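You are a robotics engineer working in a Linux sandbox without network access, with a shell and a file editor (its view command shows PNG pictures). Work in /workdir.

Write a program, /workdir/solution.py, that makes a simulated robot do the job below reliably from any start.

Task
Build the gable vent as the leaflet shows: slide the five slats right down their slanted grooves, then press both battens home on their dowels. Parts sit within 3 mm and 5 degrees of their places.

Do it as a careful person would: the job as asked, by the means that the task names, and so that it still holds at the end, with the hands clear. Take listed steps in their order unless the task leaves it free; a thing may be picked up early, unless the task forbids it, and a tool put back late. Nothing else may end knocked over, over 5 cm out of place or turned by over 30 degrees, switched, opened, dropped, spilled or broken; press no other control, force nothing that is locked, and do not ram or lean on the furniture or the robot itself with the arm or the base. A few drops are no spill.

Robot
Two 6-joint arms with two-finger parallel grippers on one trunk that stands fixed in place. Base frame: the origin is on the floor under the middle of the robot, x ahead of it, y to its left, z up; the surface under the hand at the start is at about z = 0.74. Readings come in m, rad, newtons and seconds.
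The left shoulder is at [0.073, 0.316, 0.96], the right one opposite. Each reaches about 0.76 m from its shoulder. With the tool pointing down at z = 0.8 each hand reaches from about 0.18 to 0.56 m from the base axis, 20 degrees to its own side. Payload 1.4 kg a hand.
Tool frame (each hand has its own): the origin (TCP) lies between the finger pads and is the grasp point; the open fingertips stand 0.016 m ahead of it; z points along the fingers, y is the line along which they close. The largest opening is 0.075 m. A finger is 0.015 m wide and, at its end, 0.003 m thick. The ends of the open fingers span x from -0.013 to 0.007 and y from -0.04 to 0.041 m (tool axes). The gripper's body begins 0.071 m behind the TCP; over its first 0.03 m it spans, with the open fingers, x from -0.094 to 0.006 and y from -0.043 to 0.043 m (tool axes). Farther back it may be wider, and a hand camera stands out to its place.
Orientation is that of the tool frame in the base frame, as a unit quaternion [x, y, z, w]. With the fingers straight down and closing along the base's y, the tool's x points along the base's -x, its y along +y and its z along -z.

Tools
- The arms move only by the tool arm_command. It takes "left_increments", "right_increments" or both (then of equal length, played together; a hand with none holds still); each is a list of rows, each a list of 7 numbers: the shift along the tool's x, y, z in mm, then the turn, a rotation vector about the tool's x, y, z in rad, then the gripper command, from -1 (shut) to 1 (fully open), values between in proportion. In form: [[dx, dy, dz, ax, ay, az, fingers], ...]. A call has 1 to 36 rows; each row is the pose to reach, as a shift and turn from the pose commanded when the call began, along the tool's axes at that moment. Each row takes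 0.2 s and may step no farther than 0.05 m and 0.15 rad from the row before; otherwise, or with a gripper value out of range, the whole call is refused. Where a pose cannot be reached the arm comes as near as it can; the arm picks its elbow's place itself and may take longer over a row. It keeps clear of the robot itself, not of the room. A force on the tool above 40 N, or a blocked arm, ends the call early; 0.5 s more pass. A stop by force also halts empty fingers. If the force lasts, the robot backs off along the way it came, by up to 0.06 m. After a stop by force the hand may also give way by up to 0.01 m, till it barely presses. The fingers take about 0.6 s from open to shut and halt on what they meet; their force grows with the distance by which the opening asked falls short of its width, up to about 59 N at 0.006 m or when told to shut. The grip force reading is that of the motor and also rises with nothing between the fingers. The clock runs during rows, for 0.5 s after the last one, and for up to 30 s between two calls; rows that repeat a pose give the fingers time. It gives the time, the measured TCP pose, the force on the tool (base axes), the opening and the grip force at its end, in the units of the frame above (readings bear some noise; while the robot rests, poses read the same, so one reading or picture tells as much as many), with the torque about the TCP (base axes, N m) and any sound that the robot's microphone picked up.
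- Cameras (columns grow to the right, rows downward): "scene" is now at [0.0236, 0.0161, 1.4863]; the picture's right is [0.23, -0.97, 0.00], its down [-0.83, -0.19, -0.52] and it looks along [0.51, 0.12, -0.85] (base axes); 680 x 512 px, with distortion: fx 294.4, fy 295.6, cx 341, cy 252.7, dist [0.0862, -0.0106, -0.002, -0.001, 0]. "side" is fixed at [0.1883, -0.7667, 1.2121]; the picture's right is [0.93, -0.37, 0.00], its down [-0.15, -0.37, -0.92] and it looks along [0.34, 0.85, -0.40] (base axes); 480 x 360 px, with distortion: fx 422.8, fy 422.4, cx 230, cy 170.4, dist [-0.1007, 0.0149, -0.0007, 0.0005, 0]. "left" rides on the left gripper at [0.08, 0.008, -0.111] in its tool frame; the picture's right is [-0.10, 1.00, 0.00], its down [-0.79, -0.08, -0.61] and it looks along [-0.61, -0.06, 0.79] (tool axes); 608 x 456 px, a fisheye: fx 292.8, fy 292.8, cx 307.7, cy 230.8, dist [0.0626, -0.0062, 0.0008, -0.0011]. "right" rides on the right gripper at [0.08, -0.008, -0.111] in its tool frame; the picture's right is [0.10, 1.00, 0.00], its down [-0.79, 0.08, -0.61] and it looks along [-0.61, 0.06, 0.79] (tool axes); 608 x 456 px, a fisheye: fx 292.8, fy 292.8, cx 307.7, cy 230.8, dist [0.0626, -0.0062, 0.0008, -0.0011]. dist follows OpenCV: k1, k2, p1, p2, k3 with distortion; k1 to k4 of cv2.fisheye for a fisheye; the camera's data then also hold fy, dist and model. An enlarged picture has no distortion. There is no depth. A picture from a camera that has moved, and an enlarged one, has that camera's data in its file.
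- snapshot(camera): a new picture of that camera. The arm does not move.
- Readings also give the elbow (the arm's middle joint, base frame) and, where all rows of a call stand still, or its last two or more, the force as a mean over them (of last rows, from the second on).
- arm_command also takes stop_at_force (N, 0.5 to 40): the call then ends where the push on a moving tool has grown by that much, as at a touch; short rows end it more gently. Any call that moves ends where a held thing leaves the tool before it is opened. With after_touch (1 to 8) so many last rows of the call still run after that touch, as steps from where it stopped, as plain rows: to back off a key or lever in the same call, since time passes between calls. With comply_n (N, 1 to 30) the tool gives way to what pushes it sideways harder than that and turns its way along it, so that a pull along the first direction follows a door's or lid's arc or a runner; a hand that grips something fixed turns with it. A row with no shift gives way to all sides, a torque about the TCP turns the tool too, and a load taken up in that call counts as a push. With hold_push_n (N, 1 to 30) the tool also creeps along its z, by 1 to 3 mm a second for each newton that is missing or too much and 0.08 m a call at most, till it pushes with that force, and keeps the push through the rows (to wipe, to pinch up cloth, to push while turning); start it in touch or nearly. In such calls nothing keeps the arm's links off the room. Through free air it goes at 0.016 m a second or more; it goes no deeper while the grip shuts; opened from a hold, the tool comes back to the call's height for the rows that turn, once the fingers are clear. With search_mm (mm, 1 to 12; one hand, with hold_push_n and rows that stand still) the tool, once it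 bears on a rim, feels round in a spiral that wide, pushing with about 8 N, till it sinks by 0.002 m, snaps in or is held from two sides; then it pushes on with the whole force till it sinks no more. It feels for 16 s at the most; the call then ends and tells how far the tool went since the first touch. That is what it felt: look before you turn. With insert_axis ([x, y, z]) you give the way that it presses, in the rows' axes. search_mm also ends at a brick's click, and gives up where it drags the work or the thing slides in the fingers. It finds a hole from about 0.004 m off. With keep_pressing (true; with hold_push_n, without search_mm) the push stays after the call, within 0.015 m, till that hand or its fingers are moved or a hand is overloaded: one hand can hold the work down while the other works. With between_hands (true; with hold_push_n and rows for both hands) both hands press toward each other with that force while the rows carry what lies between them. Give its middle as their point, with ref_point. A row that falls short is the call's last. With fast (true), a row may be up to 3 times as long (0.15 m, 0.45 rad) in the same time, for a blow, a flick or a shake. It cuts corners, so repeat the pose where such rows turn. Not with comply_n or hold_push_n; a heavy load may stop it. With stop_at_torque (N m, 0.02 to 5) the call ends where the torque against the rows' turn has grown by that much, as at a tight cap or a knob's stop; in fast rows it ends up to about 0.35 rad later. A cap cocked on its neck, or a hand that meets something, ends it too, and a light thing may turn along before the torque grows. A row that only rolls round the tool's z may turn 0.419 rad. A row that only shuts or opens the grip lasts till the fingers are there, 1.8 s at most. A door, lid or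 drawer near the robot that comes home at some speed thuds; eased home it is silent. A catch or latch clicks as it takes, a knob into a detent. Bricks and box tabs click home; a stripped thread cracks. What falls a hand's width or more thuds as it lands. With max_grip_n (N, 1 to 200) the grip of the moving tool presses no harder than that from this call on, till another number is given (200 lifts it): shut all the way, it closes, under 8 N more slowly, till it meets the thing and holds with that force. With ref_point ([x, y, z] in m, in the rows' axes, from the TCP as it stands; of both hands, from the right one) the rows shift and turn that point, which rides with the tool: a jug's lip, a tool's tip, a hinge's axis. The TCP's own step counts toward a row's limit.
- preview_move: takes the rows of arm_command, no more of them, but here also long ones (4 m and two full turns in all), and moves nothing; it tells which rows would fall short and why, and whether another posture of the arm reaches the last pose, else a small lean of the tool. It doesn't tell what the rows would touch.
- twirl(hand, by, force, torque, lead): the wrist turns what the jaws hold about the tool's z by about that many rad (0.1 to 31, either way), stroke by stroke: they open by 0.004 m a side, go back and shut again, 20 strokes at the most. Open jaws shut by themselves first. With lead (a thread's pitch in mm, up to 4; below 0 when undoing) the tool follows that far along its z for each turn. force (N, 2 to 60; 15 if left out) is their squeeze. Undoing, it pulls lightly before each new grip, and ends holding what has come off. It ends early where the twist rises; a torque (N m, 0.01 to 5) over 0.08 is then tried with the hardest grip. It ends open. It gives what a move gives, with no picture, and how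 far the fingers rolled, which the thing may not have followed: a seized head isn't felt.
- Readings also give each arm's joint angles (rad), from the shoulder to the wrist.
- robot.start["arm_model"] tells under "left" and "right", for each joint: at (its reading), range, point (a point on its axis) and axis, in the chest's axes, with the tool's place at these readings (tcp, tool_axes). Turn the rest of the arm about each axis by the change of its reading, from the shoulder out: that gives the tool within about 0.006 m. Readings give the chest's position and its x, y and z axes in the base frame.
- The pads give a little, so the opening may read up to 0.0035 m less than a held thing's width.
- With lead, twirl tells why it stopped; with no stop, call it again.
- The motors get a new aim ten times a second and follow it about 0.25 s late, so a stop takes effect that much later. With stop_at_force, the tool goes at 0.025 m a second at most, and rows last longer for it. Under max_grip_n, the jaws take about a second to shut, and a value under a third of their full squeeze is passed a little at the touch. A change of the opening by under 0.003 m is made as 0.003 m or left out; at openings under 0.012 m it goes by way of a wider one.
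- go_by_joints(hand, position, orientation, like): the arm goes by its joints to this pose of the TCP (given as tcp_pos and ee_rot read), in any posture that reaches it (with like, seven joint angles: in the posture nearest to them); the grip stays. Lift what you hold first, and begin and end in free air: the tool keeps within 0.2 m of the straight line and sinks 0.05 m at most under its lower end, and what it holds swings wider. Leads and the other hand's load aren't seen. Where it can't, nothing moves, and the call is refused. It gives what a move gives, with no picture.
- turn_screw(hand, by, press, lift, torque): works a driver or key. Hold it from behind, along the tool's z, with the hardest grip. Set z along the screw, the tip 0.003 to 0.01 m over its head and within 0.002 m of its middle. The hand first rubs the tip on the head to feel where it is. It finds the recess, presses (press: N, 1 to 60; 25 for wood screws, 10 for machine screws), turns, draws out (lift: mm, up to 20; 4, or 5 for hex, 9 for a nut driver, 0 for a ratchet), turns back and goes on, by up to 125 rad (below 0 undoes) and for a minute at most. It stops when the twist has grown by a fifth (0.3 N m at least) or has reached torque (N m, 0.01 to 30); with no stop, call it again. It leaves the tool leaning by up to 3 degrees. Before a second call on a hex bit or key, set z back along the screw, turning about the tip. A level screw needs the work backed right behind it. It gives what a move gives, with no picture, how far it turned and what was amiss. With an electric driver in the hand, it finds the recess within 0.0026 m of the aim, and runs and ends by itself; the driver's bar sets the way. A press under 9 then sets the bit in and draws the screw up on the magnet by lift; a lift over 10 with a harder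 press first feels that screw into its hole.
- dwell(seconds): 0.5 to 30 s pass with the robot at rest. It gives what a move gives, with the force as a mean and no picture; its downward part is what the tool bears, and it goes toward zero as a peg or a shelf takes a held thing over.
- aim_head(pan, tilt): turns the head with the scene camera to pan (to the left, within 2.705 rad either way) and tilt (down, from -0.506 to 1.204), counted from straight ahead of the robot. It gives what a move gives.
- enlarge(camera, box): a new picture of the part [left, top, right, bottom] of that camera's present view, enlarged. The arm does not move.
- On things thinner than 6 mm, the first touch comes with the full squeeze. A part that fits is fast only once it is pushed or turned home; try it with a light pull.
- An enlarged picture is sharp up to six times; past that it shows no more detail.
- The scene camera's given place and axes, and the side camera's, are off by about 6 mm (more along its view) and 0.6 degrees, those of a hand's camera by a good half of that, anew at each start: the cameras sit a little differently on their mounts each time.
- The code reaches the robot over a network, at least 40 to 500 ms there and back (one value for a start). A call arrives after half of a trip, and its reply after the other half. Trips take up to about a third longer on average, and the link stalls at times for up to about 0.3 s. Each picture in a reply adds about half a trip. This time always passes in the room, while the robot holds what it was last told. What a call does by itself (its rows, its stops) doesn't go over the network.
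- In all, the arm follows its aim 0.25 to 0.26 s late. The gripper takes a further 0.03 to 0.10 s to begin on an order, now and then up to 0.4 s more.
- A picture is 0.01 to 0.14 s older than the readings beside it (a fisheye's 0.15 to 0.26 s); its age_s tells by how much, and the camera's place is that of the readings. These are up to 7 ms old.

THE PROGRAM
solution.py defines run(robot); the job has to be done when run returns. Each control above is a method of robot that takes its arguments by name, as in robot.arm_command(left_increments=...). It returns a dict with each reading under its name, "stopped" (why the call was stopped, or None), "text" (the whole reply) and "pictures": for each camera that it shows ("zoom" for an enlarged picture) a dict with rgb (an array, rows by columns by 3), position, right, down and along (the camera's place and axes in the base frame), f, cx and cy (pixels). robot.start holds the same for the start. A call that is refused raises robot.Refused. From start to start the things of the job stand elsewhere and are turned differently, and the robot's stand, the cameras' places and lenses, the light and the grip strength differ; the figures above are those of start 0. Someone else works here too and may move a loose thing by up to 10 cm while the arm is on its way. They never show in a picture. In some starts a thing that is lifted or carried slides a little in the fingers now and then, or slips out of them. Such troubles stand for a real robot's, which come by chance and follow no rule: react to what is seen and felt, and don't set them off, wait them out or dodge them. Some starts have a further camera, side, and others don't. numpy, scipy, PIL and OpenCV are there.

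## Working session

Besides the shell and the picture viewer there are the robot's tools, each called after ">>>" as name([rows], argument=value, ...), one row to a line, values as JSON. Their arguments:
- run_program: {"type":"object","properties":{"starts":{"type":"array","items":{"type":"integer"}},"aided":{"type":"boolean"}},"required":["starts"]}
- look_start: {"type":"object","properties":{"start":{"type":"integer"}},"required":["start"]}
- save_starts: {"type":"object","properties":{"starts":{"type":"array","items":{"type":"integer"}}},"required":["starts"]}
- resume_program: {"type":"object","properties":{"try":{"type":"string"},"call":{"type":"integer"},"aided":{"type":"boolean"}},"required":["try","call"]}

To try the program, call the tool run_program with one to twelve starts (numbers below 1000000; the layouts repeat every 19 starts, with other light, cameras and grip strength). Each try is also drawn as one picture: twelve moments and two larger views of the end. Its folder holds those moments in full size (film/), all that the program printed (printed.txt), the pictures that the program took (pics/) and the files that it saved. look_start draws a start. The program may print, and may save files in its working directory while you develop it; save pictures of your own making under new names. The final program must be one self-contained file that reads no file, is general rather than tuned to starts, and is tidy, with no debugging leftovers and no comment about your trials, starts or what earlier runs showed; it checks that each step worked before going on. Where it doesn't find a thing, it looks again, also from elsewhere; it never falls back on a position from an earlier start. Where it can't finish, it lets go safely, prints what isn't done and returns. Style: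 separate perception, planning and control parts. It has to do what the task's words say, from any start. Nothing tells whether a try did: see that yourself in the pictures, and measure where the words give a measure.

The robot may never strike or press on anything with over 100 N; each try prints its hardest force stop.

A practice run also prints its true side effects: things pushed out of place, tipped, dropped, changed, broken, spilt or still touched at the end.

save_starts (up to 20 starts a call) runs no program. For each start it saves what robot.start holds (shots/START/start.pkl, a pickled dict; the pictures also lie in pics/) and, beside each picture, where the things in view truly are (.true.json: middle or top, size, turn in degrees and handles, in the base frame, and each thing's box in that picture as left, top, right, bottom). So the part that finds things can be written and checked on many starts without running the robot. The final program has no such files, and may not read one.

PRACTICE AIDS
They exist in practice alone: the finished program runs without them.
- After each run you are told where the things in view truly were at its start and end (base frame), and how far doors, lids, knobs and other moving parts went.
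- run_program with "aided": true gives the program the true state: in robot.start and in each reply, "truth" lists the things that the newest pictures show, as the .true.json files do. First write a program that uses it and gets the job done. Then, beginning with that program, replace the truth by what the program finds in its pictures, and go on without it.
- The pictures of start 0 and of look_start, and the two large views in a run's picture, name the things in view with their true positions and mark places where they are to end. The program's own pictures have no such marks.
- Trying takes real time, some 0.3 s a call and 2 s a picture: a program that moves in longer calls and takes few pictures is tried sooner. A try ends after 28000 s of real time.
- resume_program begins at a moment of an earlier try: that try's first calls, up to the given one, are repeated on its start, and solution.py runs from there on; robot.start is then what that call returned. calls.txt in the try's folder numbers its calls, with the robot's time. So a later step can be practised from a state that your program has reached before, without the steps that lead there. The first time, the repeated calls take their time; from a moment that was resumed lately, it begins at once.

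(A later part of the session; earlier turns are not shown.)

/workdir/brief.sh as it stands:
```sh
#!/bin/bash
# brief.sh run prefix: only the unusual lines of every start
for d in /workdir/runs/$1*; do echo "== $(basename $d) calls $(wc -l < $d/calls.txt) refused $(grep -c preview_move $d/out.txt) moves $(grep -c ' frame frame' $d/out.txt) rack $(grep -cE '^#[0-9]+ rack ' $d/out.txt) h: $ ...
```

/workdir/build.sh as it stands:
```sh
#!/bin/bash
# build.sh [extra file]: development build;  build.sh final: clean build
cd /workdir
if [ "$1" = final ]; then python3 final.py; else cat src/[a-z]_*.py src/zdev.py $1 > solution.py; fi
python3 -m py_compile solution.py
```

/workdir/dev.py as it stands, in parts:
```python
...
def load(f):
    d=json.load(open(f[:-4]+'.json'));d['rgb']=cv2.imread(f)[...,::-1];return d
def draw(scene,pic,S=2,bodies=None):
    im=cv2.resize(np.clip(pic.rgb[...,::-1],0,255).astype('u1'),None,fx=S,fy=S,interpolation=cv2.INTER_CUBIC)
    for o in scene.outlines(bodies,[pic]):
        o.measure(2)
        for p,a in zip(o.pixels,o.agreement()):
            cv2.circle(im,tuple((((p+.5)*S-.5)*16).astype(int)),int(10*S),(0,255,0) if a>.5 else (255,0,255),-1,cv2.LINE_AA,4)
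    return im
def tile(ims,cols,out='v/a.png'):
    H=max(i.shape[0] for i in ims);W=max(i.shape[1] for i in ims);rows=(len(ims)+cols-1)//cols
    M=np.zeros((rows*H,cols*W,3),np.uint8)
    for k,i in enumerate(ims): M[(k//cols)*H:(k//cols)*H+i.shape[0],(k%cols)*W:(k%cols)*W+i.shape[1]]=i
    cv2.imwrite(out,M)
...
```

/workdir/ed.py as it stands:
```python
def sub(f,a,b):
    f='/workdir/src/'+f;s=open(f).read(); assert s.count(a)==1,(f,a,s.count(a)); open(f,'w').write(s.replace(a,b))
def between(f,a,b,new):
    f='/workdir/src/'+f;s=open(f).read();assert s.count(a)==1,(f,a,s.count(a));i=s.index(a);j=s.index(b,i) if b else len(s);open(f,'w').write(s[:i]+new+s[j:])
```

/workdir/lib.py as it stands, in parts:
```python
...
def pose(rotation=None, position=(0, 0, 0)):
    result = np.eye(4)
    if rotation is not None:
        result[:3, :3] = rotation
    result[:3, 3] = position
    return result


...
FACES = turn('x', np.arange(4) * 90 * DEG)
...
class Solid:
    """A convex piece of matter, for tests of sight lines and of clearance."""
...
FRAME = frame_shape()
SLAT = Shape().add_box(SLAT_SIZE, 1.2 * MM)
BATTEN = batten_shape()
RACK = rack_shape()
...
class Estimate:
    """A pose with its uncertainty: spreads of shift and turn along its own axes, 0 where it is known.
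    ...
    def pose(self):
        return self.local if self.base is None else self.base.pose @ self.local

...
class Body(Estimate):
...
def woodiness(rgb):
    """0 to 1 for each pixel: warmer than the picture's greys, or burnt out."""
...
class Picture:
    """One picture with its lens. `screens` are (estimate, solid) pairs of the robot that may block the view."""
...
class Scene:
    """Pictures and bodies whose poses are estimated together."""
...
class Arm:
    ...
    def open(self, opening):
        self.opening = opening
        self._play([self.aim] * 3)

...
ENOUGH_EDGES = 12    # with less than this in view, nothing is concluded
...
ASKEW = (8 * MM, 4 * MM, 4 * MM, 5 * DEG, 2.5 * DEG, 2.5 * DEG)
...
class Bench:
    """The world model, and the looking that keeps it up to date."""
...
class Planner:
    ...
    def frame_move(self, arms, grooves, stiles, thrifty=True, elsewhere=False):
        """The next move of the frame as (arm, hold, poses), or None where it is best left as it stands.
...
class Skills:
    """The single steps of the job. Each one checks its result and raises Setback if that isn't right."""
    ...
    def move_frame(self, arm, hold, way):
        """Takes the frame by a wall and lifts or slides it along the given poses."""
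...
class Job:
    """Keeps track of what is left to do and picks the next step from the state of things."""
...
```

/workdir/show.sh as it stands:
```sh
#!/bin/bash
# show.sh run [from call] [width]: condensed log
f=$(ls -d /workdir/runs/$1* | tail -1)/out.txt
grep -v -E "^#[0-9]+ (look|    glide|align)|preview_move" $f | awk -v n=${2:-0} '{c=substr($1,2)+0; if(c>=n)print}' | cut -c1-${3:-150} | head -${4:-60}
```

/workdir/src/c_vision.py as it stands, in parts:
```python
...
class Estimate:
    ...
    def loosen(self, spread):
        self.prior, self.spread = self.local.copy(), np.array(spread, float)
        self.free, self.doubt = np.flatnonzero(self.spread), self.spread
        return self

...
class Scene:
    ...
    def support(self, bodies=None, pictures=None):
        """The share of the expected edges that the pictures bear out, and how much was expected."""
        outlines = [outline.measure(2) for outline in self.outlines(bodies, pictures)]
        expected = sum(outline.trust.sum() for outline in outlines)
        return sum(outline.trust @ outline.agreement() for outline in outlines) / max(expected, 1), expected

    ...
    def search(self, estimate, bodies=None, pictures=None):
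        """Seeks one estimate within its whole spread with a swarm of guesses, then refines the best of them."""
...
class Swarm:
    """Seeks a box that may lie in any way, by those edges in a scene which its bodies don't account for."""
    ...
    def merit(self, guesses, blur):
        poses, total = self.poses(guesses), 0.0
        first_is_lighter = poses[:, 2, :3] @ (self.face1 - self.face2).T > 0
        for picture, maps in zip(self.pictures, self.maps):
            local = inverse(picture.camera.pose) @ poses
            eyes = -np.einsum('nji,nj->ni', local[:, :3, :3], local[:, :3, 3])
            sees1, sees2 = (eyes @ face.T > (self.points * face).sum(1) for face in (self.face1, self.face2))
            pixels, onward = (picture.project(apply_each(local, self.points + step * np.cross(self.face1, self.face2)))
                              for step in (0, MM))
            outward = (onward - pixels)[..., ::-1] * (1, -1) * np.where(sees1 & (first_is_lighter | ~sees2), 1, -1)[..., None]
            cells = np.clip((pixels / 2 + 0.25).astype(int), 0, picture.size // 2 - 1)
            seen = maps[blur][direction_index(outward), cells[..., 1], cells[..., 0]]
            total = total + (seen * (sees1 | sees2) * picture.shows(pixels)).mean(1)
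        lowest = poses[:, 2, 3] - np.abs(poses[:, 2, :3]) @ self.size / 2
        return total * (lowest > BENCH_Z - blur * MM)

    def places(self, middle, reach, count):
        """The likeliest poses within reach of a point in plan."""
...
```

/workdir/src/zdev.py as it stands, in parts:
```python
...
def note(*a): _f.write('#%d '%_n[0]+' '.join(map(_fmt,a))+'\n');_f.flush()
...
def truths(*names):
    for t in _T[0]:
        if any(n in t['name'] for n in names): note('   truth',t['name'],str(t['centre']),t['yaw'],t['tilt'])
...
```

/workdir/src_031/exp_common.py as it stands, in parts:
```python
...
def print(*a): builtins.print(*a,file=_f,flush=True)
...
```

>>> run_program(starts=[19,20,21,23], aided=true)

```text
start 19: the program ran to its end; ended at 741 s after 360 calls; force stops 0; side effects: none; picture: runs/032_start19/film.png
truly, at the start (base frame, m): vent frame middle [0.522, 0.093, 0.779], turned -77.0 degrees; cedar slat middle [0.367, 0.411, 0.787], turned -74.0 degrees; cedar slat middle [0.42, 0.426, 0.787], turned -74.0 degrees; cedar slat middle [0.473, 0.441, 0.787], turned -74.0 degrees; cedar slat middle [0.526, 0.455, 0.787], turned -74.0 degrees; cedar slat middle [0.579, 0.47, 0.787], turned -74.0 degrees; cedar batten middle [0.575, -0.129, 0.748], turned -80.0 degrees; cedar batten middle [0.543, -0.273, 0.748], turned 78.0 degrees; slat rack middle [0.473, 0.441, 0.757], turned -74.0 degrees
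truly, at the end (base frame, m): vent frame middle [0.522, 0.093, 0.779], turned -77.0 degrees; cedar slat middle [0.308, 0.404, 0.787], turned -76.0 degrees; cedar slat middle [0.362, 0.417, 0.787], turned -76.0 degrees; cedar slat middle [0.559, 0.252, 0.801], turned 120.0 degrees; cedar slat middle [0.468, 0.448, 0.787], turned -76.0 degrees; cedar slat middle [0.579, 0.106, 0.809], turned -78.0 degrees; cedar batten middle [0.575, -0.129, 0.748], turned -80.0 degrees; cedar batten middle [0.543, -0.273, 0.748], turned 78.0 degrees; slat rack middle [0.418, 0.42, 0.757], turned -76.0 degrees
Not done: 5 of the slats and 2 of the battens are not home (injected).
Not done: clearing the hands (a thing is not where it was).

start 20: the program ran to its end; ended at 650 s after 331 calls; force stops 0; side effects: vent slat5 was dropped, not set down; vent slat4 was dropped, not set down; picture: runs/032_start20/film.png
truly, at the start (base frame, m): vent frame middle [0.495, -0.068, 0.779], turned -82.0 degrees; cedar slat middle [0.443, 0.23, 0.787], turned -68.0 degrees; cedar slat middle [0.494, 0.251, 0.787], turned -68.0 degrees; cedar slat middle [0.545, 0.272, 0.787], turned -68.0 degrees; cedar slat middle [0.596, 0.293, 0.787], turned -68.0 degrees; cedar slat middle [0.647, 0.314, 0.787], turned -68.0 degrees; cedar batten middle [0.503, -0.286, 0.748], turned 81.0 degrees; cedar batten middle [0.498, -0.423, 0.748], turned -79.0 degrees; slat rack middle [0.545, 0.272, 0.757], turned -68.0 degrees
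truly, at the end (base frame, m): vent frame middle [0.513, -0.064, 0.779], turned -87.0 degrees; cedar slat middle [0.342, 0.193, 0.787], turned -69.0 degrees; cedar slat middle [0.392, 0.213, 0.787], turned -69.0 degrees; cedar slat middle [0.442, 0.233, 0.787], turned -69.0 degrees; cedar slat middle [0.445, 0.344, 0.774], turned -69.0 degrees; cedar slat middle [0.6, -0.039, 0.781], turned -94.0 degrees; cedar batten middle [0.503, -0.286, 0.748], turned 81.0 degrees; cedar batten middle [0.498, -0.423, 0.748], turned -79.0 degrees; slat rack middle [0.444, 0.233, 0.757], turned -69.0 degrees
Not done: 5 of the slats and 2 of the battens are not home (a fallen part is not to be found).
Not done: clearing the hands (a thing is not where it was).

start 21: the program ran to its end; ended at 787 s after 343 calls; force stops 0; side effects: none; picture: runs/032_start21/film.png
truly, at the start (base frame, m): vent frame middle [0.506, -0.095, 0.779], turned -89.0 degrees; cedar slat middle [0.418, 0.329, 0.787], turned -118.0 degrees; cedar slat middle [0.467, 0.304, 0.787], turned -118.0 degrees; cedar slat middle [0.515, 0.278, 0.787], turned -118.0 degrees; cedar slat middle [0.564, 0.253, 0.787], turned -118.0 degrees; cedar slat middle [0.613, 0.228, 0.787], turned -118.0 degrees; cedar batten middle [0.504, -0.265, 0.748], turned -92.0 degrees; cedar batten middle [0.538, -0.353, 0.748], turned 82.0 degrees; slat rack middle [0.515, 0.278, 0.757], turned -118.0 degrees
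truly, at the end (base frame, m): vent frame middle [0.495, -0.074, 0.779], turned -90.0 degrees; cedar slat middle [0.416, 0.332, 0.787], turned -118.0 degrees; cedar slat middle [0.465, 0.307, 0.787], turned -117.0 degrees; cedar slat middle [0.513, 0.28, 0.787], turned -118.0 degrees; cedar slat middle [0.563, 0.255, 0.787], turned -118.0 degrees; cedar slat middle [0.489, -0.091, 0.781], turned 90.0 degrees; cedar batten middle [0.504, -0.265, 0.748], turned -92.0 degrees; cedar batten middle [0.538, -0.353, 0.748], turned 82.0 degrees; slat rack middle [0.514, 0.281, 0.757], turned -118.0 degrees
Not done: 5 of the slats and 2 of the battens are not home (a fallen part is not to be found).

start 23: the program ran to its end; ended at 807 s after 346 calls; force stops 0; side effects: none; picture: runs/032_start23/film.png
truly, at the start (base frame, m): vent frame middle [0.538, -0.012, 0.779], turned -88.0 degrees; cedar slat middle [0.378, 0.267, 0.787], turned -87.0 degrees; cedar slat middle [0.433, 0.27, 0.787], turned -87.0 degrees; cedar slat middle [0.488, 0.272, 0.787], turned -87.0 degrees; cedar slat middle [0.543, 0.275, 0.787], turned -87.0 degrees; cedar slat middle [0.598, 0.278, 0.787], turned -87.0 degrees; cedar batten middle [0.507, -0.222, 0.748], turned -86.0 degrees; cedar batten middle [0.522, -0.387, 0.748], turned 88.0 degrees; slat rack middle [0.488, 0.272, 0.757], turned -87.0 degrees
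truly, at the end (base frame, m): vent frame middle [0.49, -0.04, 0.779], turned -80.0 degrees; cedar slat middle [0.38, 0.268, 0.787], turned -87.0 degrees; cedar slat middle [0.435, 0.271, 0.787], turned -87.0 degrees; cedar slat middle [0.489, 0.275, 0.787], turned -87.0 degrees; cedar slat middle [0.545, 0.278, 0.787], turned -87.0 degrees; cedar slat middle [0.547, -0.03, 0.809], turned -84.0 degrees; cedar batten middle [0.507, -0.222, 0.748], turned -86.0 degrees; cedar batten middle [0.522, -0.387, 0.748], turned 88.0 degrees; slat rack middle [0.49, 0.274, 0.757], turned -87.0 degrees
Not done: 5 of the slats and 2 of the battens are not home (a fallen part is not to be found).
```

```bash
cd /workdir; for s in 19 20; do echo "=== $s"; n=$(grep -m1 INJECTED runs/032_start$s/out.txt | cut -d' ' -f1 | tr -d '#'); ./show.sh 032_start$s $n 170 200 | grep -v -E "survey|truth cedar slat" | head -32; done
```

```text
=== 19
#46 INJECTED DROP 0.76 slat4@(540,100,903|-76.7)
#49 SETBACK injected
#57 find frame@(523,98,804|-76.6) 0.832 [0.73 0.83 0.45 0.4 0.31 0.3 0.31 0.33 0.39 0.39]
#73 places slat4@(525,95,748|-76.8) [ 0.  0.  0.] [0.8 0.15 0.15 0.33]
#73 places slat4@(525,95,748|-76.8) [ 0.  0.  0.] [0.65 0.49 0.46 0.37 0.48 0.5 0.37]
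#73 SETBACK a fallen part is not to be found
#81 find frame@(523,97,804|-76.8) 0.832 [0.73 0.83 0.45 0.4 0.31 0.3 0.39 0.39 0.29 0.31]
#98 places slat4@(525,95,748|-76.8) [ 0.  0.  0.] [0.8 0.11 0.15 0.31]
#98 places slat4@(525,95,748|-76.8) [ 0.  0.  0.] [0.65 0.33 0.46 0.51 0.55 0.58 0.55]
#98 SETBACK a fallen part is not to be found
#105 find frame@(522,97,804|-76.8) 0.831 [0.73 0.83 0.44 0.49 0.3 0.3 0.39 0.39 0.29 0.31]
#121 places slat4@(525,95,748|-76.8) [ 0.  0.  0.] [0.8 0.25 0.11 0.43]
#121 places slat4@(525,95,748|-76.8) [ 0.  0.  0.] [0.65 0.43 0.39 0.47 0.39 0.36 0.42]
#121 SETBACK a fallen part is not to be found
#129 find frame@(522,97,804|-76.8) 0.83 [0.73 0.83 0.44 0.29 0.31 0.3 0.4 0.39 0.29 0.31]
#146 places slat4@(525,95,748|-76.8) [ 0.  0.  0.] [0.8 0.05 0.21 0.31]
#146 places slat4@(525,95,748|-76.8) [ 0.  0.  0.] [0.65 0.46 0.32 0.37 0.38 0.36 0.37]
#146 SETBACK a fallen part is not to be found
#153 find frame@(522,95,804|-77.0) 0.83 [0.73 0.83 0.44 0.41 0.3 0.3 0.33 0.37 0.39 0.39]
#170 places slat4@(525,95,748|-76.8) [ 0.  0.  0.] [0.8 0.11 0.23 0.49]
#170 places slat4@(525,95,748|-76.8) [ 0.  0.  0.] [0.65 0.41 0.37 0.27 0.3 0.4 0.43]
#170 SETBACK a fallen part is not to be found
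#177 find frame@(522,96,804|-77.1) 0.831 [0.73 0.83 0.44 0.49 0.31 0.3 0.4 0.39 0.33 0.37]
#193 places slat4@(525,95,748|-76.8) [ 0.  0.  0.] [0.8 0.07 0.24 0.47]
#193 places slat4@(525,95,748|-76.8) [ 0.  0.  0.] [0.65 0.41 0.46 0.51 0.33 0.39 0.34]
#193 SETBACK a fallen part is not to be found
#201 find frame@(522,96,804|-76.9) 0.832 [0.73 0.83 0.45 0.49 0.31 0.3 0.4 0.39 0.34 0.37]
#216 places slat4@(525,95,748|-76.8) [ 0.  0.  0.] [0.8 0.22 0.29 0.55]
#216 places slat4@(525,95,748|-76.8) [ 0.  0.  0.] [0.65 0.28 0.23 0.32 0.27 0.39 0.28]
#216 SETBACK a fallen part is not to be found
#223 find frame@(522,96,804|-76.9) 0.831 [0.73 0.83 0.44 0.49 0.3 0.3 0.39 0.39 0.33 0.37]
#240 places slat4@(525,95,748|-76.8) [ 0.  0.  0.] [0.8 0.05 0.56 0.57]
=== 20
#44 INJECTED DROP 0.843 slat4@(530,-25,900|-80.6)
#47 SETBACK injected
#69 places slat4@(514,-21,748|-80.2) [ 0.  0.  0.] [0.8 0.15 0.11 0.27]
#69 places slat4@(514,-21,748|-80.2) [ 0.  0.  0.] [0.65 0.28 0.29 0.26 0.32 0.24 0.26]
#69 SETBACK a fallen part is not to be found
#92 places slat4@(514,-21,748|-80.2) [ 0.  0.  0.] [0.8 0.12 0.28 0.32]
#92 places slat4@(514,-21,748|-80.2) [ 0.  0.  0.] [0.65 0.41 0.43 0.41 0.43 0.38 0.35]
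#92 SETBACK a fallen part is not to be found
#117 places slat4@(514,-21,748|-80.2) [ 0.  0.  0.] [0.8 0.06 0.37 0.38]
#117 places slat4@(514,-21,748|-80.2) [ 0.  0.  0.] [0.65 0.47 0.5 0.45 0.43 0.41 0.34]
#117 SETBACK a fallen part is not to be found
#142 places slat4@(514,-21,748|-80.2) [ 0.  0.  0.] [0.8 0.07 0.22 0.26]
#142 places slat4@(514,-21,748|-80.2) [ 0.  0.  0.] [0.65 0.37 0.41 0.37 0.37 0.39 0.34]
#142 SETBACK a fallen part is not to be found
#167 places slat4@(514,-21,748|-80.2) [ 0.  0.  0.] [0.8 0.08 0.21 0.13]
#167 places slat4@(514,-21,748|-80.2) [ 0.  0.  0.] [0.65 0.17 0.17 0.16 0.23 0.15 0.16]
#167 SETBACK a fallen part is not to be found
#191 places slat4@(514,-21,748|-80.2) [ 0.  0.  0.] [0.8 0.04 0.21 0.26]
#191 places slat4@(514,-21,748|-80.2) [ 0.  0.  0.] [0.65 0.23 0.26 0.46 0.24 0.39 0.26]
#191 SETBACK a fallen part is not to be found
#215 places slat4@(514,-21,748|-80.2) [ 0.  0.  0.] [0.8 0.05 0.45 0.46]
#215 places slat4@(495,254,786|111.7) [ 0.1 -0.1  0. ] [0.65 0.92 0.93 0.17 0.48 0.35 0.92]
#215    truth slat rack [0.442, 0.231, 0.757] -68 0
#215 pick up left [ 30.   -0.   31.  170.4  -1.2 -14.9]
#238 shifted
#238 entered [ 2.8  0.7 63.2  4.  -1.6 85.7]
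#239 SETBACK the slat did not find its grooves
#248 find rack@(445,234,787|-68.3) 0.758 [0.76 0.73 0.37 0.39 0.41]
#270 shifted
#270 entered [ 3.5  1.3 61.7  4.6 -2.4 84.5]
#271 SETBACK the slat did not find its grooves
#280 find rack@(445,234,787|-68.3) 0.758 [0.76 0.73 0.37 0.39 0.42]
```

```bash
cd /workdir && for s in 21 23; do echo "=== $s"; n=$(grep -m1 INJECTED runs/032_start$s/out.txt | cut -d' ' -f1 | tr -d '#'); ./show.sh 032_start$s $n 170 200 | grep -v -E "survey|truth cedar slat" | head -14; done; ls runs/032*/fallen*.pkl | wc -l
```

```text
=== 21
#67 INJECTED DROP 0.801 slat4@(516,-83,930|90.1)
#70 SETBACK injected
#94 places slat4@(502,-78,748|90.5) [ 0.  0.  0.] [0.8 0.26 0.28 0.35]
#94 places slat4@(502,-78,748|90.5) [ 0.  0.  0.] [0.65 0.28 0.23 0.28 0.29 0.28 0.28]
#94 SETBACK a fallen part is not to be found
#115 places slat4@(502,-78,748|90.5) [ 0.  0.  0.] [0.8 0.16 0.29 0.35]
#115 places slat4@(502,-78,748|90.5) [ 0.  0.  0.] [0.65 0.33 0.34 0.32 0.3 0.33 0.29]
#115 SETBACK a fallen part is not to be found
#139 places slat4@(502,-78,748|90.5) [ 0.  0.  0.] [0.8 0.13 0.04 0.23]
#139 places slat4@(502,-78,748|90.5) [ 0.  0.  0.] [0.65 0.29 0.28 0.35 0.28 0.25 0.21]
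#139 SETBACK a fallen part is not to be found
#162 places slat4@(502,-78,748|90.5) [ 0.  0.  0.] [0.8 0.38 0.17 0.26]
#162 places slat4@(502,-78,748|90.5) [ 0.  0.  0.] [0.65 0.33 0.29 0.31 0.33 0.3 0.37]
#162 SETBACK a fallen part is not to be found
=== 23
#66 INJECTED DROP 0.514 slat4@(508,-41,932|-79.6)
#69 SETBACK injected
#77 find frame@(493,-42,804|-79.5) 0.858 [0.81 0.86 0.46 0.4 0.41 0.4 0.46 0.47 0.5 0.48]
#91 places slat4@(491,-40,748|-79.2) [ 0.  0.  0.] [0.8 0.18 0.11 0.21]
#91 places slat4@(491,-40,748|-79.2) [ 0.  0.  0.] [0.65 0.43 0.38 0.41 0.28 0.41 0.27]
#91 SETBACK a fallen part is not to be found
#99 find frame@(494,-43,804|-79.7) 0.859 [0.81 0.86 0.46 0.4 0.41 0.4 0.31 0.32 0.5 0.48]
#115 places slat4@(491,-40,748|-79.2) [ 0.  0.  0.] [0.8 0.22 0.15 0.16]
#115 places slat4@(491,-40,748|-79.2) [ 0.  0.  0.] [0.65 0.32 0.31 0.45 0.35 0.47 0.33]
#115 SETBACK a fallen part is not to be found
#123 find frame@(493,-43,804|-79.6) 0.858 [0.81 0.86 0.46 0.4 0.41 0.4 0.31 0.32 0.5 0.48]
#138 places slat4@(491,-40,748|-79.2) [ 0.  0.  0.] [0.8 0.13 0.13 0.15]
#138 places slat4@(491,-40,748|-79.2) [ 0.  0.  0.] [0.65 0.44 0.49 0.54 0.37 0.4 0.36]
#138 SETBACK a fallen part is not to be found
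38
```

```bash
cd /workdir && cat > fl.py <<'E'
from dev import *
import sys
_sol={}
def fload(fn):
    d=pickle.load(open(fn,'rb'));pics=[]
    for p in d['pictures']:
        P=Picture(p,Estimate(p['camera']),[(Estimate(e),_sol.setdefault(c.tobytes(),None) or Solid(c)) for e,c in p['screens']])
        P.rgb=np.float32(p['rgb']);P.planes=np.dstack([P.rgb,woodiness(P.rgb)]);pics.append(P)
    sh=lambda n:dict(fr=FRAME,ra=RACK,sl=SLAT,ba=BATTEN)[n[:2]]
    bodies=[Body(sh(n),t) for n,t in d['bodies']]
    shape=sh(d['fallen'])
    T=[t for t in d['truth'] if t['name']==('cedar slat' if shape is SLAT else 'cedar batten')]
    T=[t for t in T if all(np.linalg.norm(b.pose[:3,3]-t['centre'])>.02 for b in bodies if b.shape is shape)]
    return pics,bodies,shape,d['spot'],T
if __name__=='__main__':
    ims=[]
    for fn in sys.argv[1:]:
        pics,bodies,shape,spot,T=fload(fn);print(fn,spot,[(t['centre'],t['yaw'],t['tilt']) for t in T],[p.size for p in pics])
        S=Scene(pics,bodies)
        ims+=[cv2.resize(draw(S,p,1),(480,360)) for p in pics]+[np.zeros((360,480,3),'u1')]*(4-len(pics))
    tile(ims,4)
E
python3 fl.py runs/032_start19/fallen073.pkl runs/032_start20/fallen069.pkl runs/032_start21/fallen094.pkl runs/032_start23/fallen091.pkl
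```

```text
runs/032_start19/fallen073.pkl [0.49 0.12 0.75] [([0.571, 0.105, 0.809], -77.0, 90)] [array([680, 513]), array([608, 456]), array([608, 456]), array([608, 456])]
runs/032_start20/fallen069.pkl [ 0.5  -0.01  0.75] [([0.577, -0.034, 0.782], -90.0, 90)] [array([680, 513]), array([608, 456]), array([608, 456]), array([608, 456])]
runs/032_start21/fallen094.pkl [ 0.49 -0.14  0.75] [([0.489, -0.091, 0.781], 90.0, 90)] [array([680, 513]), array([608, 456]), array([608, 456]), array([608, 456])]
runs/032_start23/fallen091.pkl [ 0.48 -0.05  0.75] [([0.547, -0.03, 0.809], -84.0, 90)] [array([680, 513]), array([608, 456]), array([608, 456]), array([608, 456])]
```

View /workdir/v/a.png

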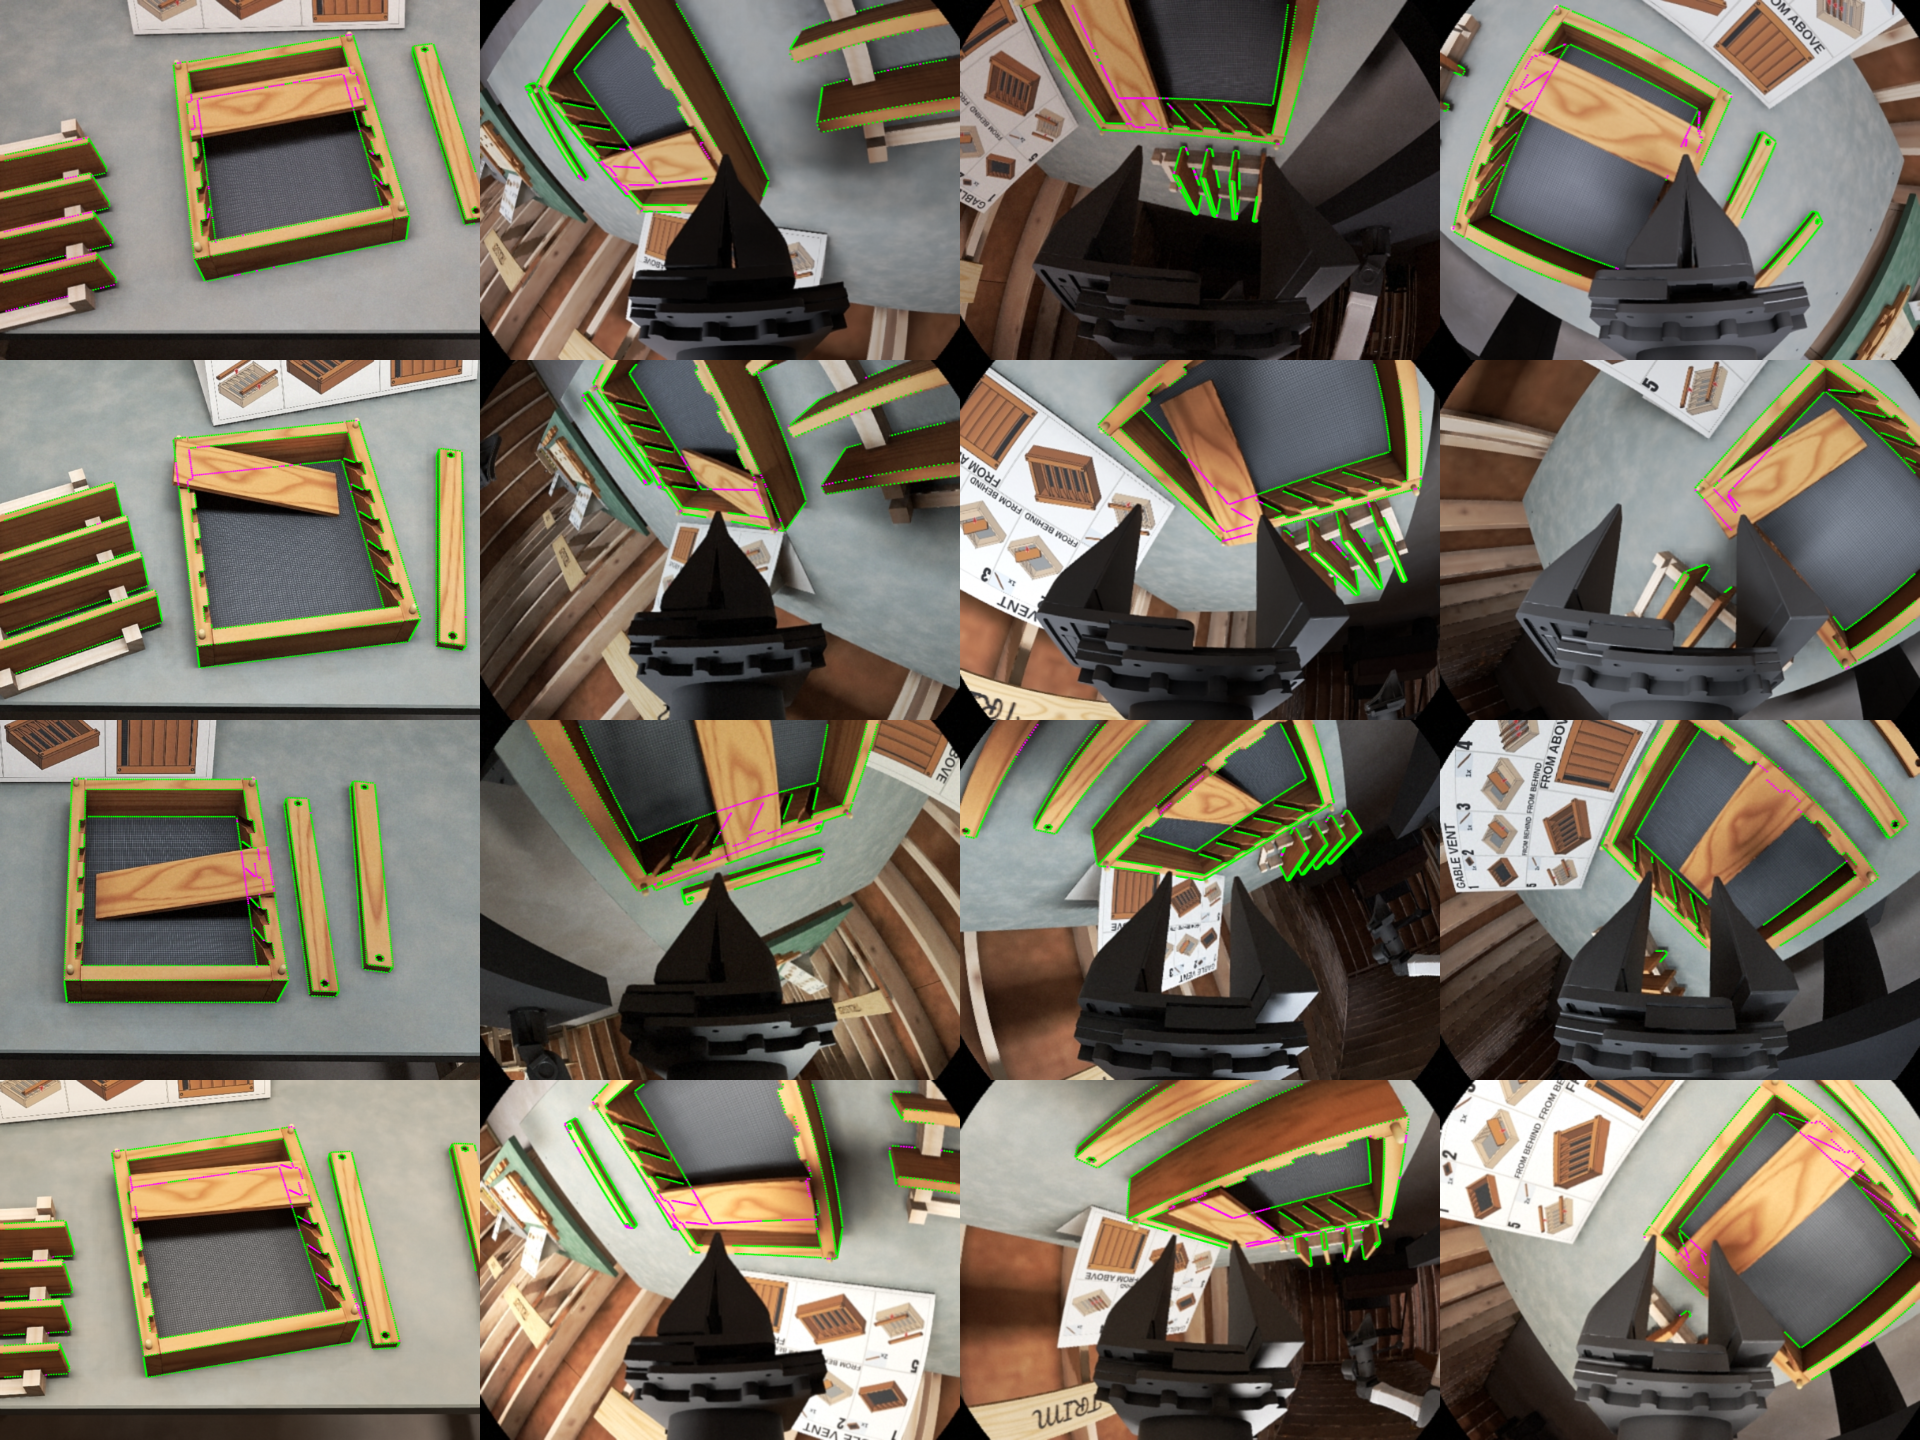

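```bash
cd /workdir && python3 - <<'E'
from ed import *
sub('src/c_vision.py',"outward = (onward - pixels)[..., ::-1] * (1, -1) *","outward = (onward - pixels)[..., ::-1] * (-1, 1) *")
E
cat > t36.py <<'E'
from fl import *
def one(fn,show=False):
    pics,bodies,shape,spot,T=fload(fn);t0=time.time()
    sw=Swarm(Scene(pics,bodies),shape);t1=time.time()
    hints=sw.places(spot[:2],.16,6);t2=time.time()
    part=Body(shape,np.eye(4));S=Scene(pics,bodies+[part]);res=[]
    for h in hints:
        part.local=h;S.search(part.loosen(ASKEW),[part]);sh,ex=S.support([part])
        res.append((sh*min(1,ex/ENOUGH_EDGES),min([np.linalg.norm(part.pose[:3,3]-t['centre']) for t in T]+[9])*1000,min([np.linalg.norm(h[:3,3]-t['centre']) for t in T]+[9])*1000,part.pose))
    b=max(res,key=lambda r:r[0])
    print(fn[5:-4],'spot off %.0f'%(min([np.linalg.norm(spot[:2]-t['centre'][:2]) for t in T]+[9])*1000),'best %.2f %.0fmm'%b[:2],'|',' '.join('%.2f/%.0f/%.0f'%r[:3] for r in res),'t %.0f %.0f %.0f'%(t1-t0,t2-t1,time.time()-t2),flush=True)
    part.local=b[3]
    return S,pics
if __name__=='__main__':
    for fn in sys.argv[1:]: one(fn)
E
(python3 t36.py $(ls runs/032_start19/fallen*|head -4) $(ls runs/032_start20/fallen*|head -4) > /tmp/a.txt &  python3 t36.py $(ls runs/032_start21/fallen*|head -4) $(ls runs/032_start23/fallen*|head -4) > /tmp/b.txt; wait); cat /tmp/a.txt /tmp/b.txt
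```

```text
032_start19/fallen073 spot off 82 best 0.51 69mm | 0.51/69/69 0.48/65/64 0.37/42/49 0.39/56/58 0.40/65/67 0.48/66/62 t 0 9 2
032_start19/fallen098 spot off 164 best 0.56 25mm | 0.41/62/63 0.35/17/31 0.56/25/33 0.36/17/32 0.40/63/63 0.51/31/32 t 0 7 2
032_start19/fallen121 spot off 67 best 0.62 114mm | 0.45/69/75 0.48/37/43 0.42/71/75 0.43/66/71 0.36/74/78 0.62/114/86 t 0 7 2
032_start19/fallen146 spot off 206 best 0.47 65mm | 0.38/66/67 0.44/65/61 0.29/65/63 0.35/68/77 0.35/67/92 0.47/65/69 t 0 8 2
032_start20/fallen069 spot off 78 best 0.45 71mm | 0.28/69/70 0.28/70/76 0.26/70/72 0.45/71/76 0.26/71/71 0.28/69/68 t 0 8 2
032_start20/fallen092 spot off 97 best 0.44 29mm | 0.40/63/60 0.42/64/66 0.41/66/68 0.44/29/45 0.43/60/61 0.39/46/51 t 0 8 2
032_start20/fallen117 spot off 232 best 0.49 45mm | 0.48/44/69 0.45/85/96 0.49/45/57 0.24/132/130 0.43/80/94 0.45/89/97 t 0 7 2
032_start20/fallen142 spot off 162 best 0.41 281mm | 0.38/282/286 0.37/296/305 0.41/281/296 0.37/274/266 0.36/270/262 0.40/279/276 t 0 7 2
032_start21/fallen094 spot off 47 best 0.31 74mm | 0.28/72/74 0.29/72/71 0.30/74/77 0.26/70/73 0.28/69/70 0.31/74/72 t 0 8 2
032_start21/fallen115 spot off 61 best 0.36 69mm | 0.36/69/76 0.32/70/73 0.32/70/71 0.36/69/72 0.35/70/74 0.31/71/77 t 0 7 2
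032_start21/fallen139 spot off 129 best 0.31 74mm | 0.31/73/71 0.27/71/72 0.26/71/74 0.27/75/72 0.31/74/76 0.21/88/82 t 0 7 3
032_start21/fallen162 spot off 118 best 0.36 74mm | 0.32/71/76 0.33/70/72 0.35/67/73 0.29/73/80 0.36/74/74 0.30/72/77 t 0 8 2
032_start23/fallen091 spot off 66 best 0.44 34mm | 0.44/34/39 0.37/69/68 0.36/63/63 0.40/62/68 0.29/59/62 0.30/56/57 t 0 8 2
032_start23/fallen115 spot off 90 best 0.47 34mm | 0.34/66/64 0.44/35/40 0.47/34/37 0.30/61/65 0.33/60/63 0.32/64/64 t 0 7 2
032_start23/fallen138 spot off 79 best 0.48 33mm | 0.48/33/34 0.46/31/38 0.48/33/41 0.32/28/32 0.42/34/35 0.43/31/33 t 0 7 2
032_start23/fallen164 spot off 192 best 0.37 284mm | 0.24/264/270 0.27/255/262 0.24/248/258 0.26/284/278 0.37/284/274 0.26/248/244 t 0 7 2Traceback (most recent call last):
  File "<stdin>", line 2, in <module>
  File "/workdir/ed.py", line 2, in sub
    f='/workdir/src/'+f;s=open(f).read(); assert s.count(a)==1,(f,a,s.count(a)); open(f,'w').write(s.replace(a,b))
                          ~~~~^^^
FileNotFoundError: [Errno 2] No such file or directory: '/workdir/src/src/c_vision.py'
```

```bash
cd /workdir && cat ed.py && python3 - <<'E'
from ed import *
sub('c_vision.py',"outward = (onward - pixels)[..., ::-1] * (1, -1) *","outward = (onward - pixels)[..., ::-1] * (-1, 1) *")
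E
cat > r36.sh <<'E'
#!/bin/bash
# r36.sh files...: t36 on two cores
a=();b=();i=0;for f in "$@"; do if (( i++ % 2 )); then b+=($f); else a+=($f); fi; done
python3 -c 'import dev'; python3 t36.py ${a[@]} > /tmp/a.txt & sleep 2; python3 t36.py ${b[@]} > /tmp/b.txt; wait; cat /tmp/a.txt /tmp/b.txt | sort
E
chmod +x r36.sh; ./r36.sh $(for s in 19 20 21 23; do ls runs/032_start$s/fallen*|head -3; done)
```

```text
def sub(f,a,b):
    f='/workdir/src/'+f;s=open(f).read(); assert s.count(a)==1,(f,a,s.count(a)); open(f,'w').write(s.replace(a,b))
def between(f,a,b,new):
    f='/workdir/src/'+f;s=open(f).read();assert s.count(a)==1,(f,a,s.count(a));i=s.index(a);j=s.index(b,i) if b else len(s);open(f,'w').write(s[:i]+new+s[j:])
032_start19/fallen073 spot off 82 best 0.86 5mm | 0.86/5/7 0.86/5/18 0.86/5/6 0.86/5/28 0.86/5/16 0.86/5/13 t 0 7 2
032_start19/fallen098 spot off 164 best 0.84 4mm | 0.84/4/10 0.84/4/3 0.84/4/11 0.84/4/13 0.84/4/25 0.84/4/15 t 0 6 2
032_start19/fallen121 spot off 67 best 0.81 4mm | 0.81/4/13 0.81/4/12 0.81/3/1 0.80/4/16 0.80/4/24 0.81/3/10 t 0 7 2
032_start20/fallen069 spot off 78 best 0.87 2mm | 0.87/2/3 0.87/2/11 0.87/2/8 0.87/2/3 0.87/2/15 0.87/2/12 t 0 7 1
032_start20/fallen092 spot off 97 best 0.89 2mm | 0.89/2/1 0.89/2/10 0.89/2/11 0.89/2/11 0.89/2/14 0.89/2/5 t 0 7 1
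032_start20/fallen117 spot off 232 best 0.89 2mm | 0.89/2/24 0.58/17/35 0.89/2/36 0.66/10/34 0.58/23/37 0.34/90/96 t 0 7 2
032_start21/fallen094 spot off 47 best 0.87 4mm | 0.87/4/5 0.87/4/15 0.87/4/15 0.87/4/6 0.87/4/34 0.87/4/23 t 0 7 2
032_start21/fallen115 spot off 61 best 0.93 5mm | 0.93/5/8 0.93/5/4 0.93/5/7 0.93/5/19 0.93/5/15 0.93/5/29 t 0 8 2
032_start21/fallen139 spot off 129 best 0.86 5mm | 0.86/5/4 0.86/5/13 0.86/5/15 0.86/5/24 0.86/5/27 0.86/5/12 t 0 8 2
032_start23/fallen091 spot off 66 best 0.84 5mm | 0.83/5/4 0.83/5/14 0.83/5/14 0.83/5/11 0.84/5/13 0.83/5/6 t 0 8 3
032_start23/fallen115 spot off 90 best 0.82 5mm | 0.82/5/5 0.82/5/10 0.82/5/14 0.82/5/15 0.82/5/19 0.82/5/25 t 0 8 2
032_start23/fallen138 spot off 79 best 0.84 5mm | 0.84/5/4 0.84/5/11 0.84/5/10 0.84/5/12 0.67/12/5 0.84/5/14 t 0 8 2
```

```bash
cd /workdir && ./build.sh
```

```text
(no output)
```

>>> run_program(starts=[71,4,53,46], aided=true)

```text
start 71: the program ran to its end; ended at 516 s after 300 calls; force stops 0; side effects: none; picture: runs/033_start71/film.png
truly, at the start (base frame, m): vent frame middle [0.512, 0.085, 0.779], turned -88.0 degrees; cedar slat middle [0.36, 0.353, 0.787], turned -75.0 degrees; cedar slat middle [0.414, 0.367, 0.787], turned -75.0 degrees; cedar slat middle [0.467, 0.382, 0.787], turned -75.0 degrees; cedar slat middle [0.52, 0.396, 0.787], turned -75.0 degrees; cedar slat middle [0.573, 0.411, 0.787], turned -75.0 degrees; cedar batten middle [0.553, -0.124, 0.748], turned 85.0 degrees; cedar batten middle [0.49, -0.307, 0.748], turned 101.0 degrees; slat rack middle [0.467, 0.382, 0.757], turned -75.0 degrees
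truly, at the end (base frame, m): vent frame middle [0.436, -0.093, 0.779], turned -90.0 degrees; cedar slat middle [0.352, -0.093, 0.774], turned -90.0 degrees; cedar slat middle [0.398, -0.093, 0.774], turned -90.0 degrees; cedar slat middle [0.444, -0.092, 0.774], turned -90.0 degrees; cedar slat middle [0.49, -0.092, 0.774], turned -90.0 degrees; cedar slat middle [0.536, -0.092, 0.774], turned -90.0 degrees; cedar batten middle [0.437, -0.213, 0.812], turned 90.0 degrees; cedar batten middle [0.435, 0.026, 0.812], turned 90.0 degrees; slat rack middle [0.467, 0.382, 0.757], turned -75.0 degrees

start 4: the program ran to its end; ended at 600 s after 341 calls; force stops 0; side effects: none; picture: runs/033_start4/film.png
truly, at the start (base frame, m): vent frame middle [0.538, -0.012, 0.779], turned -88.0 degrees; cedar slat middle [0.378, 0.267, 0.787], turned -87.0 degrees; cedar slat middle [0.433, 0.27, 0.787], turned -87.0 degrees; cedar slat middle [0.488, 0.273, 0.787], turned -87.0 degrees; cedar slat middle [0.543, 0.275, 0.787], turned -87.0 degrees; cedar slat middle [0.598, 0.278, 0.787], turned -87.0 degrees; cedar batten middle [0.507, -0.222, 0.748], turned -86.0 degrees; cedar batten middle [0.522, -0.387, 0.748], turned 88.0 degrees; slat rack middle [0.488, 0.273, 0.757], turned -87.0 degrees
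truly, at the end (base frame, m): vent frame middle [0.491, -0.037, 0.779], turned -80.0 degrees; cedar slat middle [0.409, -0.052, 0.774], turned -80.0 degrees; cedar slat middle [0.454, -0.043, 0.774], turned -80.0 degrees; cedar slat middle [0.499, -0.035, 0.774], turned -80.0 degrees; cedar slat middle [0.545, -0.027, 0.774], turned -80.0 degrees; cedar slat middle [0.59, -0.019, 0.774], turned 100.0 degrees; cedar batten middle [0.511, -0.155, 0.812], turned -80.0 degrees; cedar batten middle [0.47, 0.081, 0.812], turned 100.0 degrees; slat rack middle [0.486, 0.274, 0.757], turned -87.0 degrees

start 53: the program ran to its end; ended at 724 s after 350 calls; force stops 0; side effects: none; picture: runs/033_start53/film.png
truly, at the start (base frame, m): vent frame middle [0.557, -0.111, 0.779], turned 77.0 degrees; cedar slat middle [0.397, 0.252, 0.787], turned -104.0 degrees; cedar slat middle [0.45, 0.238, 0.787], turned -104.0 degrees; cedar slat middle [0.503, 0.224, 0.787], turned -104.0 degrees; cedar slat middle [0.557, 0.211, 0.787], turned -104.0 degrees; cedar slat middle [0.61, 0.197, 0.787], turned -104.0 degrees; cedar batten middle [0.553, -0.333, 0.748], turned -89.0 degrees; cedar batten middle [0.578, -0.54, 0.748], turned -41.0 degrees; slat rack middle [0.503, 0.224, 0.757], turned -104.0 degrees
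truly, at the end (base frame, m): vent frame middle [0.442, -0.126, 0.779], turned -180.0 degrees; cedar slat middle [0.443, -0.042, 0.774], turned 0.0 degrees; cedar slat middle [0.442, -0.088, 0.774], turned 0.0 degrees; cedar slat middle [0.443, -0.134, 0.774], turned 0.0 degrees; cedar slat middle [0.442, -0.18, 0.774], turned 0.0 degrees; cedar slat middle [0.442, -0.226, 0.774], turned -180.0 degrees; cedar batten middle [0.322, -0.126, 0.812], turned 0.0 degrees; cedar batten middle [0.562, -0.126, 0.812], turned 0.0 degrees; slat rack middle [0.504, 0.225, 0.757], turned -105.0 degrees

start 46: the program ran to its end; ended at 579 s after 327 calls; force stops 0; side effects: none; picture: runs/033_start46/film.png
truly, at the start (base frame, m): vent frame middle [0.576, -0.021, 0.779], turned 6.0 degrees; cedar slat middle [0.407, 0.311, 0.787], turned -72.0 degrees; cedar slat middle [0.459, 0.328, 0.787], turned -72.0 degrees; cedar slat middle [0.512, 0.345, 0.787], turned -72.0 degrees; cedar slat middle [0.564, 0.362, 0.787], turned -72.0 degrees; cedar slat middle [0.616, 0.38, 0.787], turned -72.0 degrees; cedar batten middle [0.5, -0.251, 0.748], turned -88.0 degrees; cedar batten middle [0.523, -0.323, 0.748], turned 95.0 degrees; slat rack middle [0.512, 0.345, 0.757], turned -72.0 degrees
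truly, at the end (base frame, m): vent frame middle [0.491, -0.067, 0.779], turned -79.0 degrees; cedar slat middle [0.409, -0.083, 0.774], turned -79.0 degrees; cedar slat middle [0.454, -0.075, 0.774], turned -79.0 degrees; cedar slat middle [0.499, -0.066, 0.774], turned -79.0 degrees; cedar slat middle [0.544, -0.057, 0.774], turned -79.0 degrees; cedar slat middle [0.589, -0.049, 0.774], turned -79.0 degrees; cedar batten middle [0.512, -0.185, 0.812], turned -79.0 degrees; cedar batten middle [0.468, 0.051, 0.812], turned 101.0 degrees; slat rack middle [0.512, 0.345, 0.757], turned -72.0 degrees
```

```bash
cd /workdir; ./brief.sh 033; grep -c "heard: snap" runs/033*/out.txt; for s in 4 53; do n=$(grep -m1 SETBACK runs/033_start$s/out.txt | cut -d' ' -f1 | tr -d '#'); [ -n "$n" ] && ./show.sh 033_start$s $n 150 200 | grep -v -E "survey|truth cedar slat|truth slat|truth vent" | head -24; done
```

```text
== 033_start4 calls 341 refused 0 moves 1 rack 2 h: 0.1 0.5 0.9 0.1 0.5 0.3 0.8  press: -20. -20.  entries 7
#26 SETBACK a thing is not where it was
== 033_start46 calls 327 refused 0 moves 1 rack 2 h: 0.1 0.2 0.3 0.4 0.8 0.3 0.8  press: -20. -20.  entries 7
== 033_start53 calls 350 refused 0 moves 2 rack 2 h: 0.1 0.2 0.2 0.3 0. 2. 0.8  press: -20. -28. -20.  entries 8
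== 033_start71 calls 300 refused 0 moves 1 rack 2 h: 0.1 0.3 -0.1 -0.2 0.4 0.8 0.2  press: -20. -20.  entries 7
runs/033_start4/out.txt:2
runs/033_start46/out.txt:2
runs/033_start53/out.txt:2
runs/033_start71/out.txt:2
#35 carried frame@(496,-69,845|-80.4)
#39 frame frame@(488,-71,804|-80.1)
#39 frame move 0.72 0.72 None
#53 rack -0.07 -0.0665 rack@(448,319,787|-71.9)
#53 take slat [   0.    0.   31.    0.  170.    0.]
#79 entered [  0.6   0.5  55.3   0.6   0.8  56.8]
#84 heights [ 0.1 -0.4] 0.929 32
#84    truth seat [ 0.4  0.2 -0.2] 45
#84 take slat [   0.    0.   31.    0.  170.    0.]
#111 entered [-0.1  1.  55.2 -0.1  1.2 54.5]
#116 heights [-0.2  0.2] 0.895 24.7
#116    truth seat [-0.5  0.6 -0.6] 45
#116 take slat [   0.    0.   31.    0.  180.    0.]
#146 entered [-0.5  1.2 56.7 -0.5  1.2 57.7]
#151 heights [ 0.2  0.3] 0.88 24.3
#151    truth seat [ 0.6  0.7 -0.7] 45
#151 take slat [   0.    0.   31.    0.  180.    0.]
#194 entered [-0.4  1.4 56.6 -0.4  2.3 56.4]
#199 heights [ 0.   0.4] 0.963 22
#199    truth seat [ 0.6  0.9 -0.9] 45
#213 rack 0.0665 -0.00137 rack@(508,340,787|-72.2)
#213 take slat [   0.    0.   31.    0.  170.    0.]
#237 entered [-1.4  0.4 52.2 -1.4  1.5 52.7]
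#242 heights [-0.1  0.8] 0.861 24.8
```

```bash
cd /workdir && cat > inj4.py <<'E'

# ---- fault injection (development only): no slats; the first batten is turned over, the second is dropped
_cnt=[0,0];_rng=np.random.default_rng()
_eg=Bench.empty_grooves
_step=Job.step
def _step2(self):
    if self.calibrated and not _cnt[1]:
        move=self.planner.frame_move(self.rig.arms,[4,3,2,1,0],[-1,1])
        if move is not None: return self.skills.move_frame(*move)
        _cnt[1]=1;Bench.empty_grooves=lambda s:[];self.home+=self.bench.slats
    return _step(self)
Job.step=_step2
_fb=Job.fetch_batten
def _fb2(self,batten,stile):
    _fb(self,batten,stile);_cnt[0]+=1
    if _cnt[0]==1:
        note('INJECTED FLIP');batten.local=batten.local@FACES[2]
Job.fetch_batten=_fb2
_ho=Skills.hand_over
def _ho2(self,*a):
    _ho(self,*a);note('handed');truths('batten')
Skills.hand_over=_ho2
E
./build.sh inj4.py
```

```text
(no output)
```

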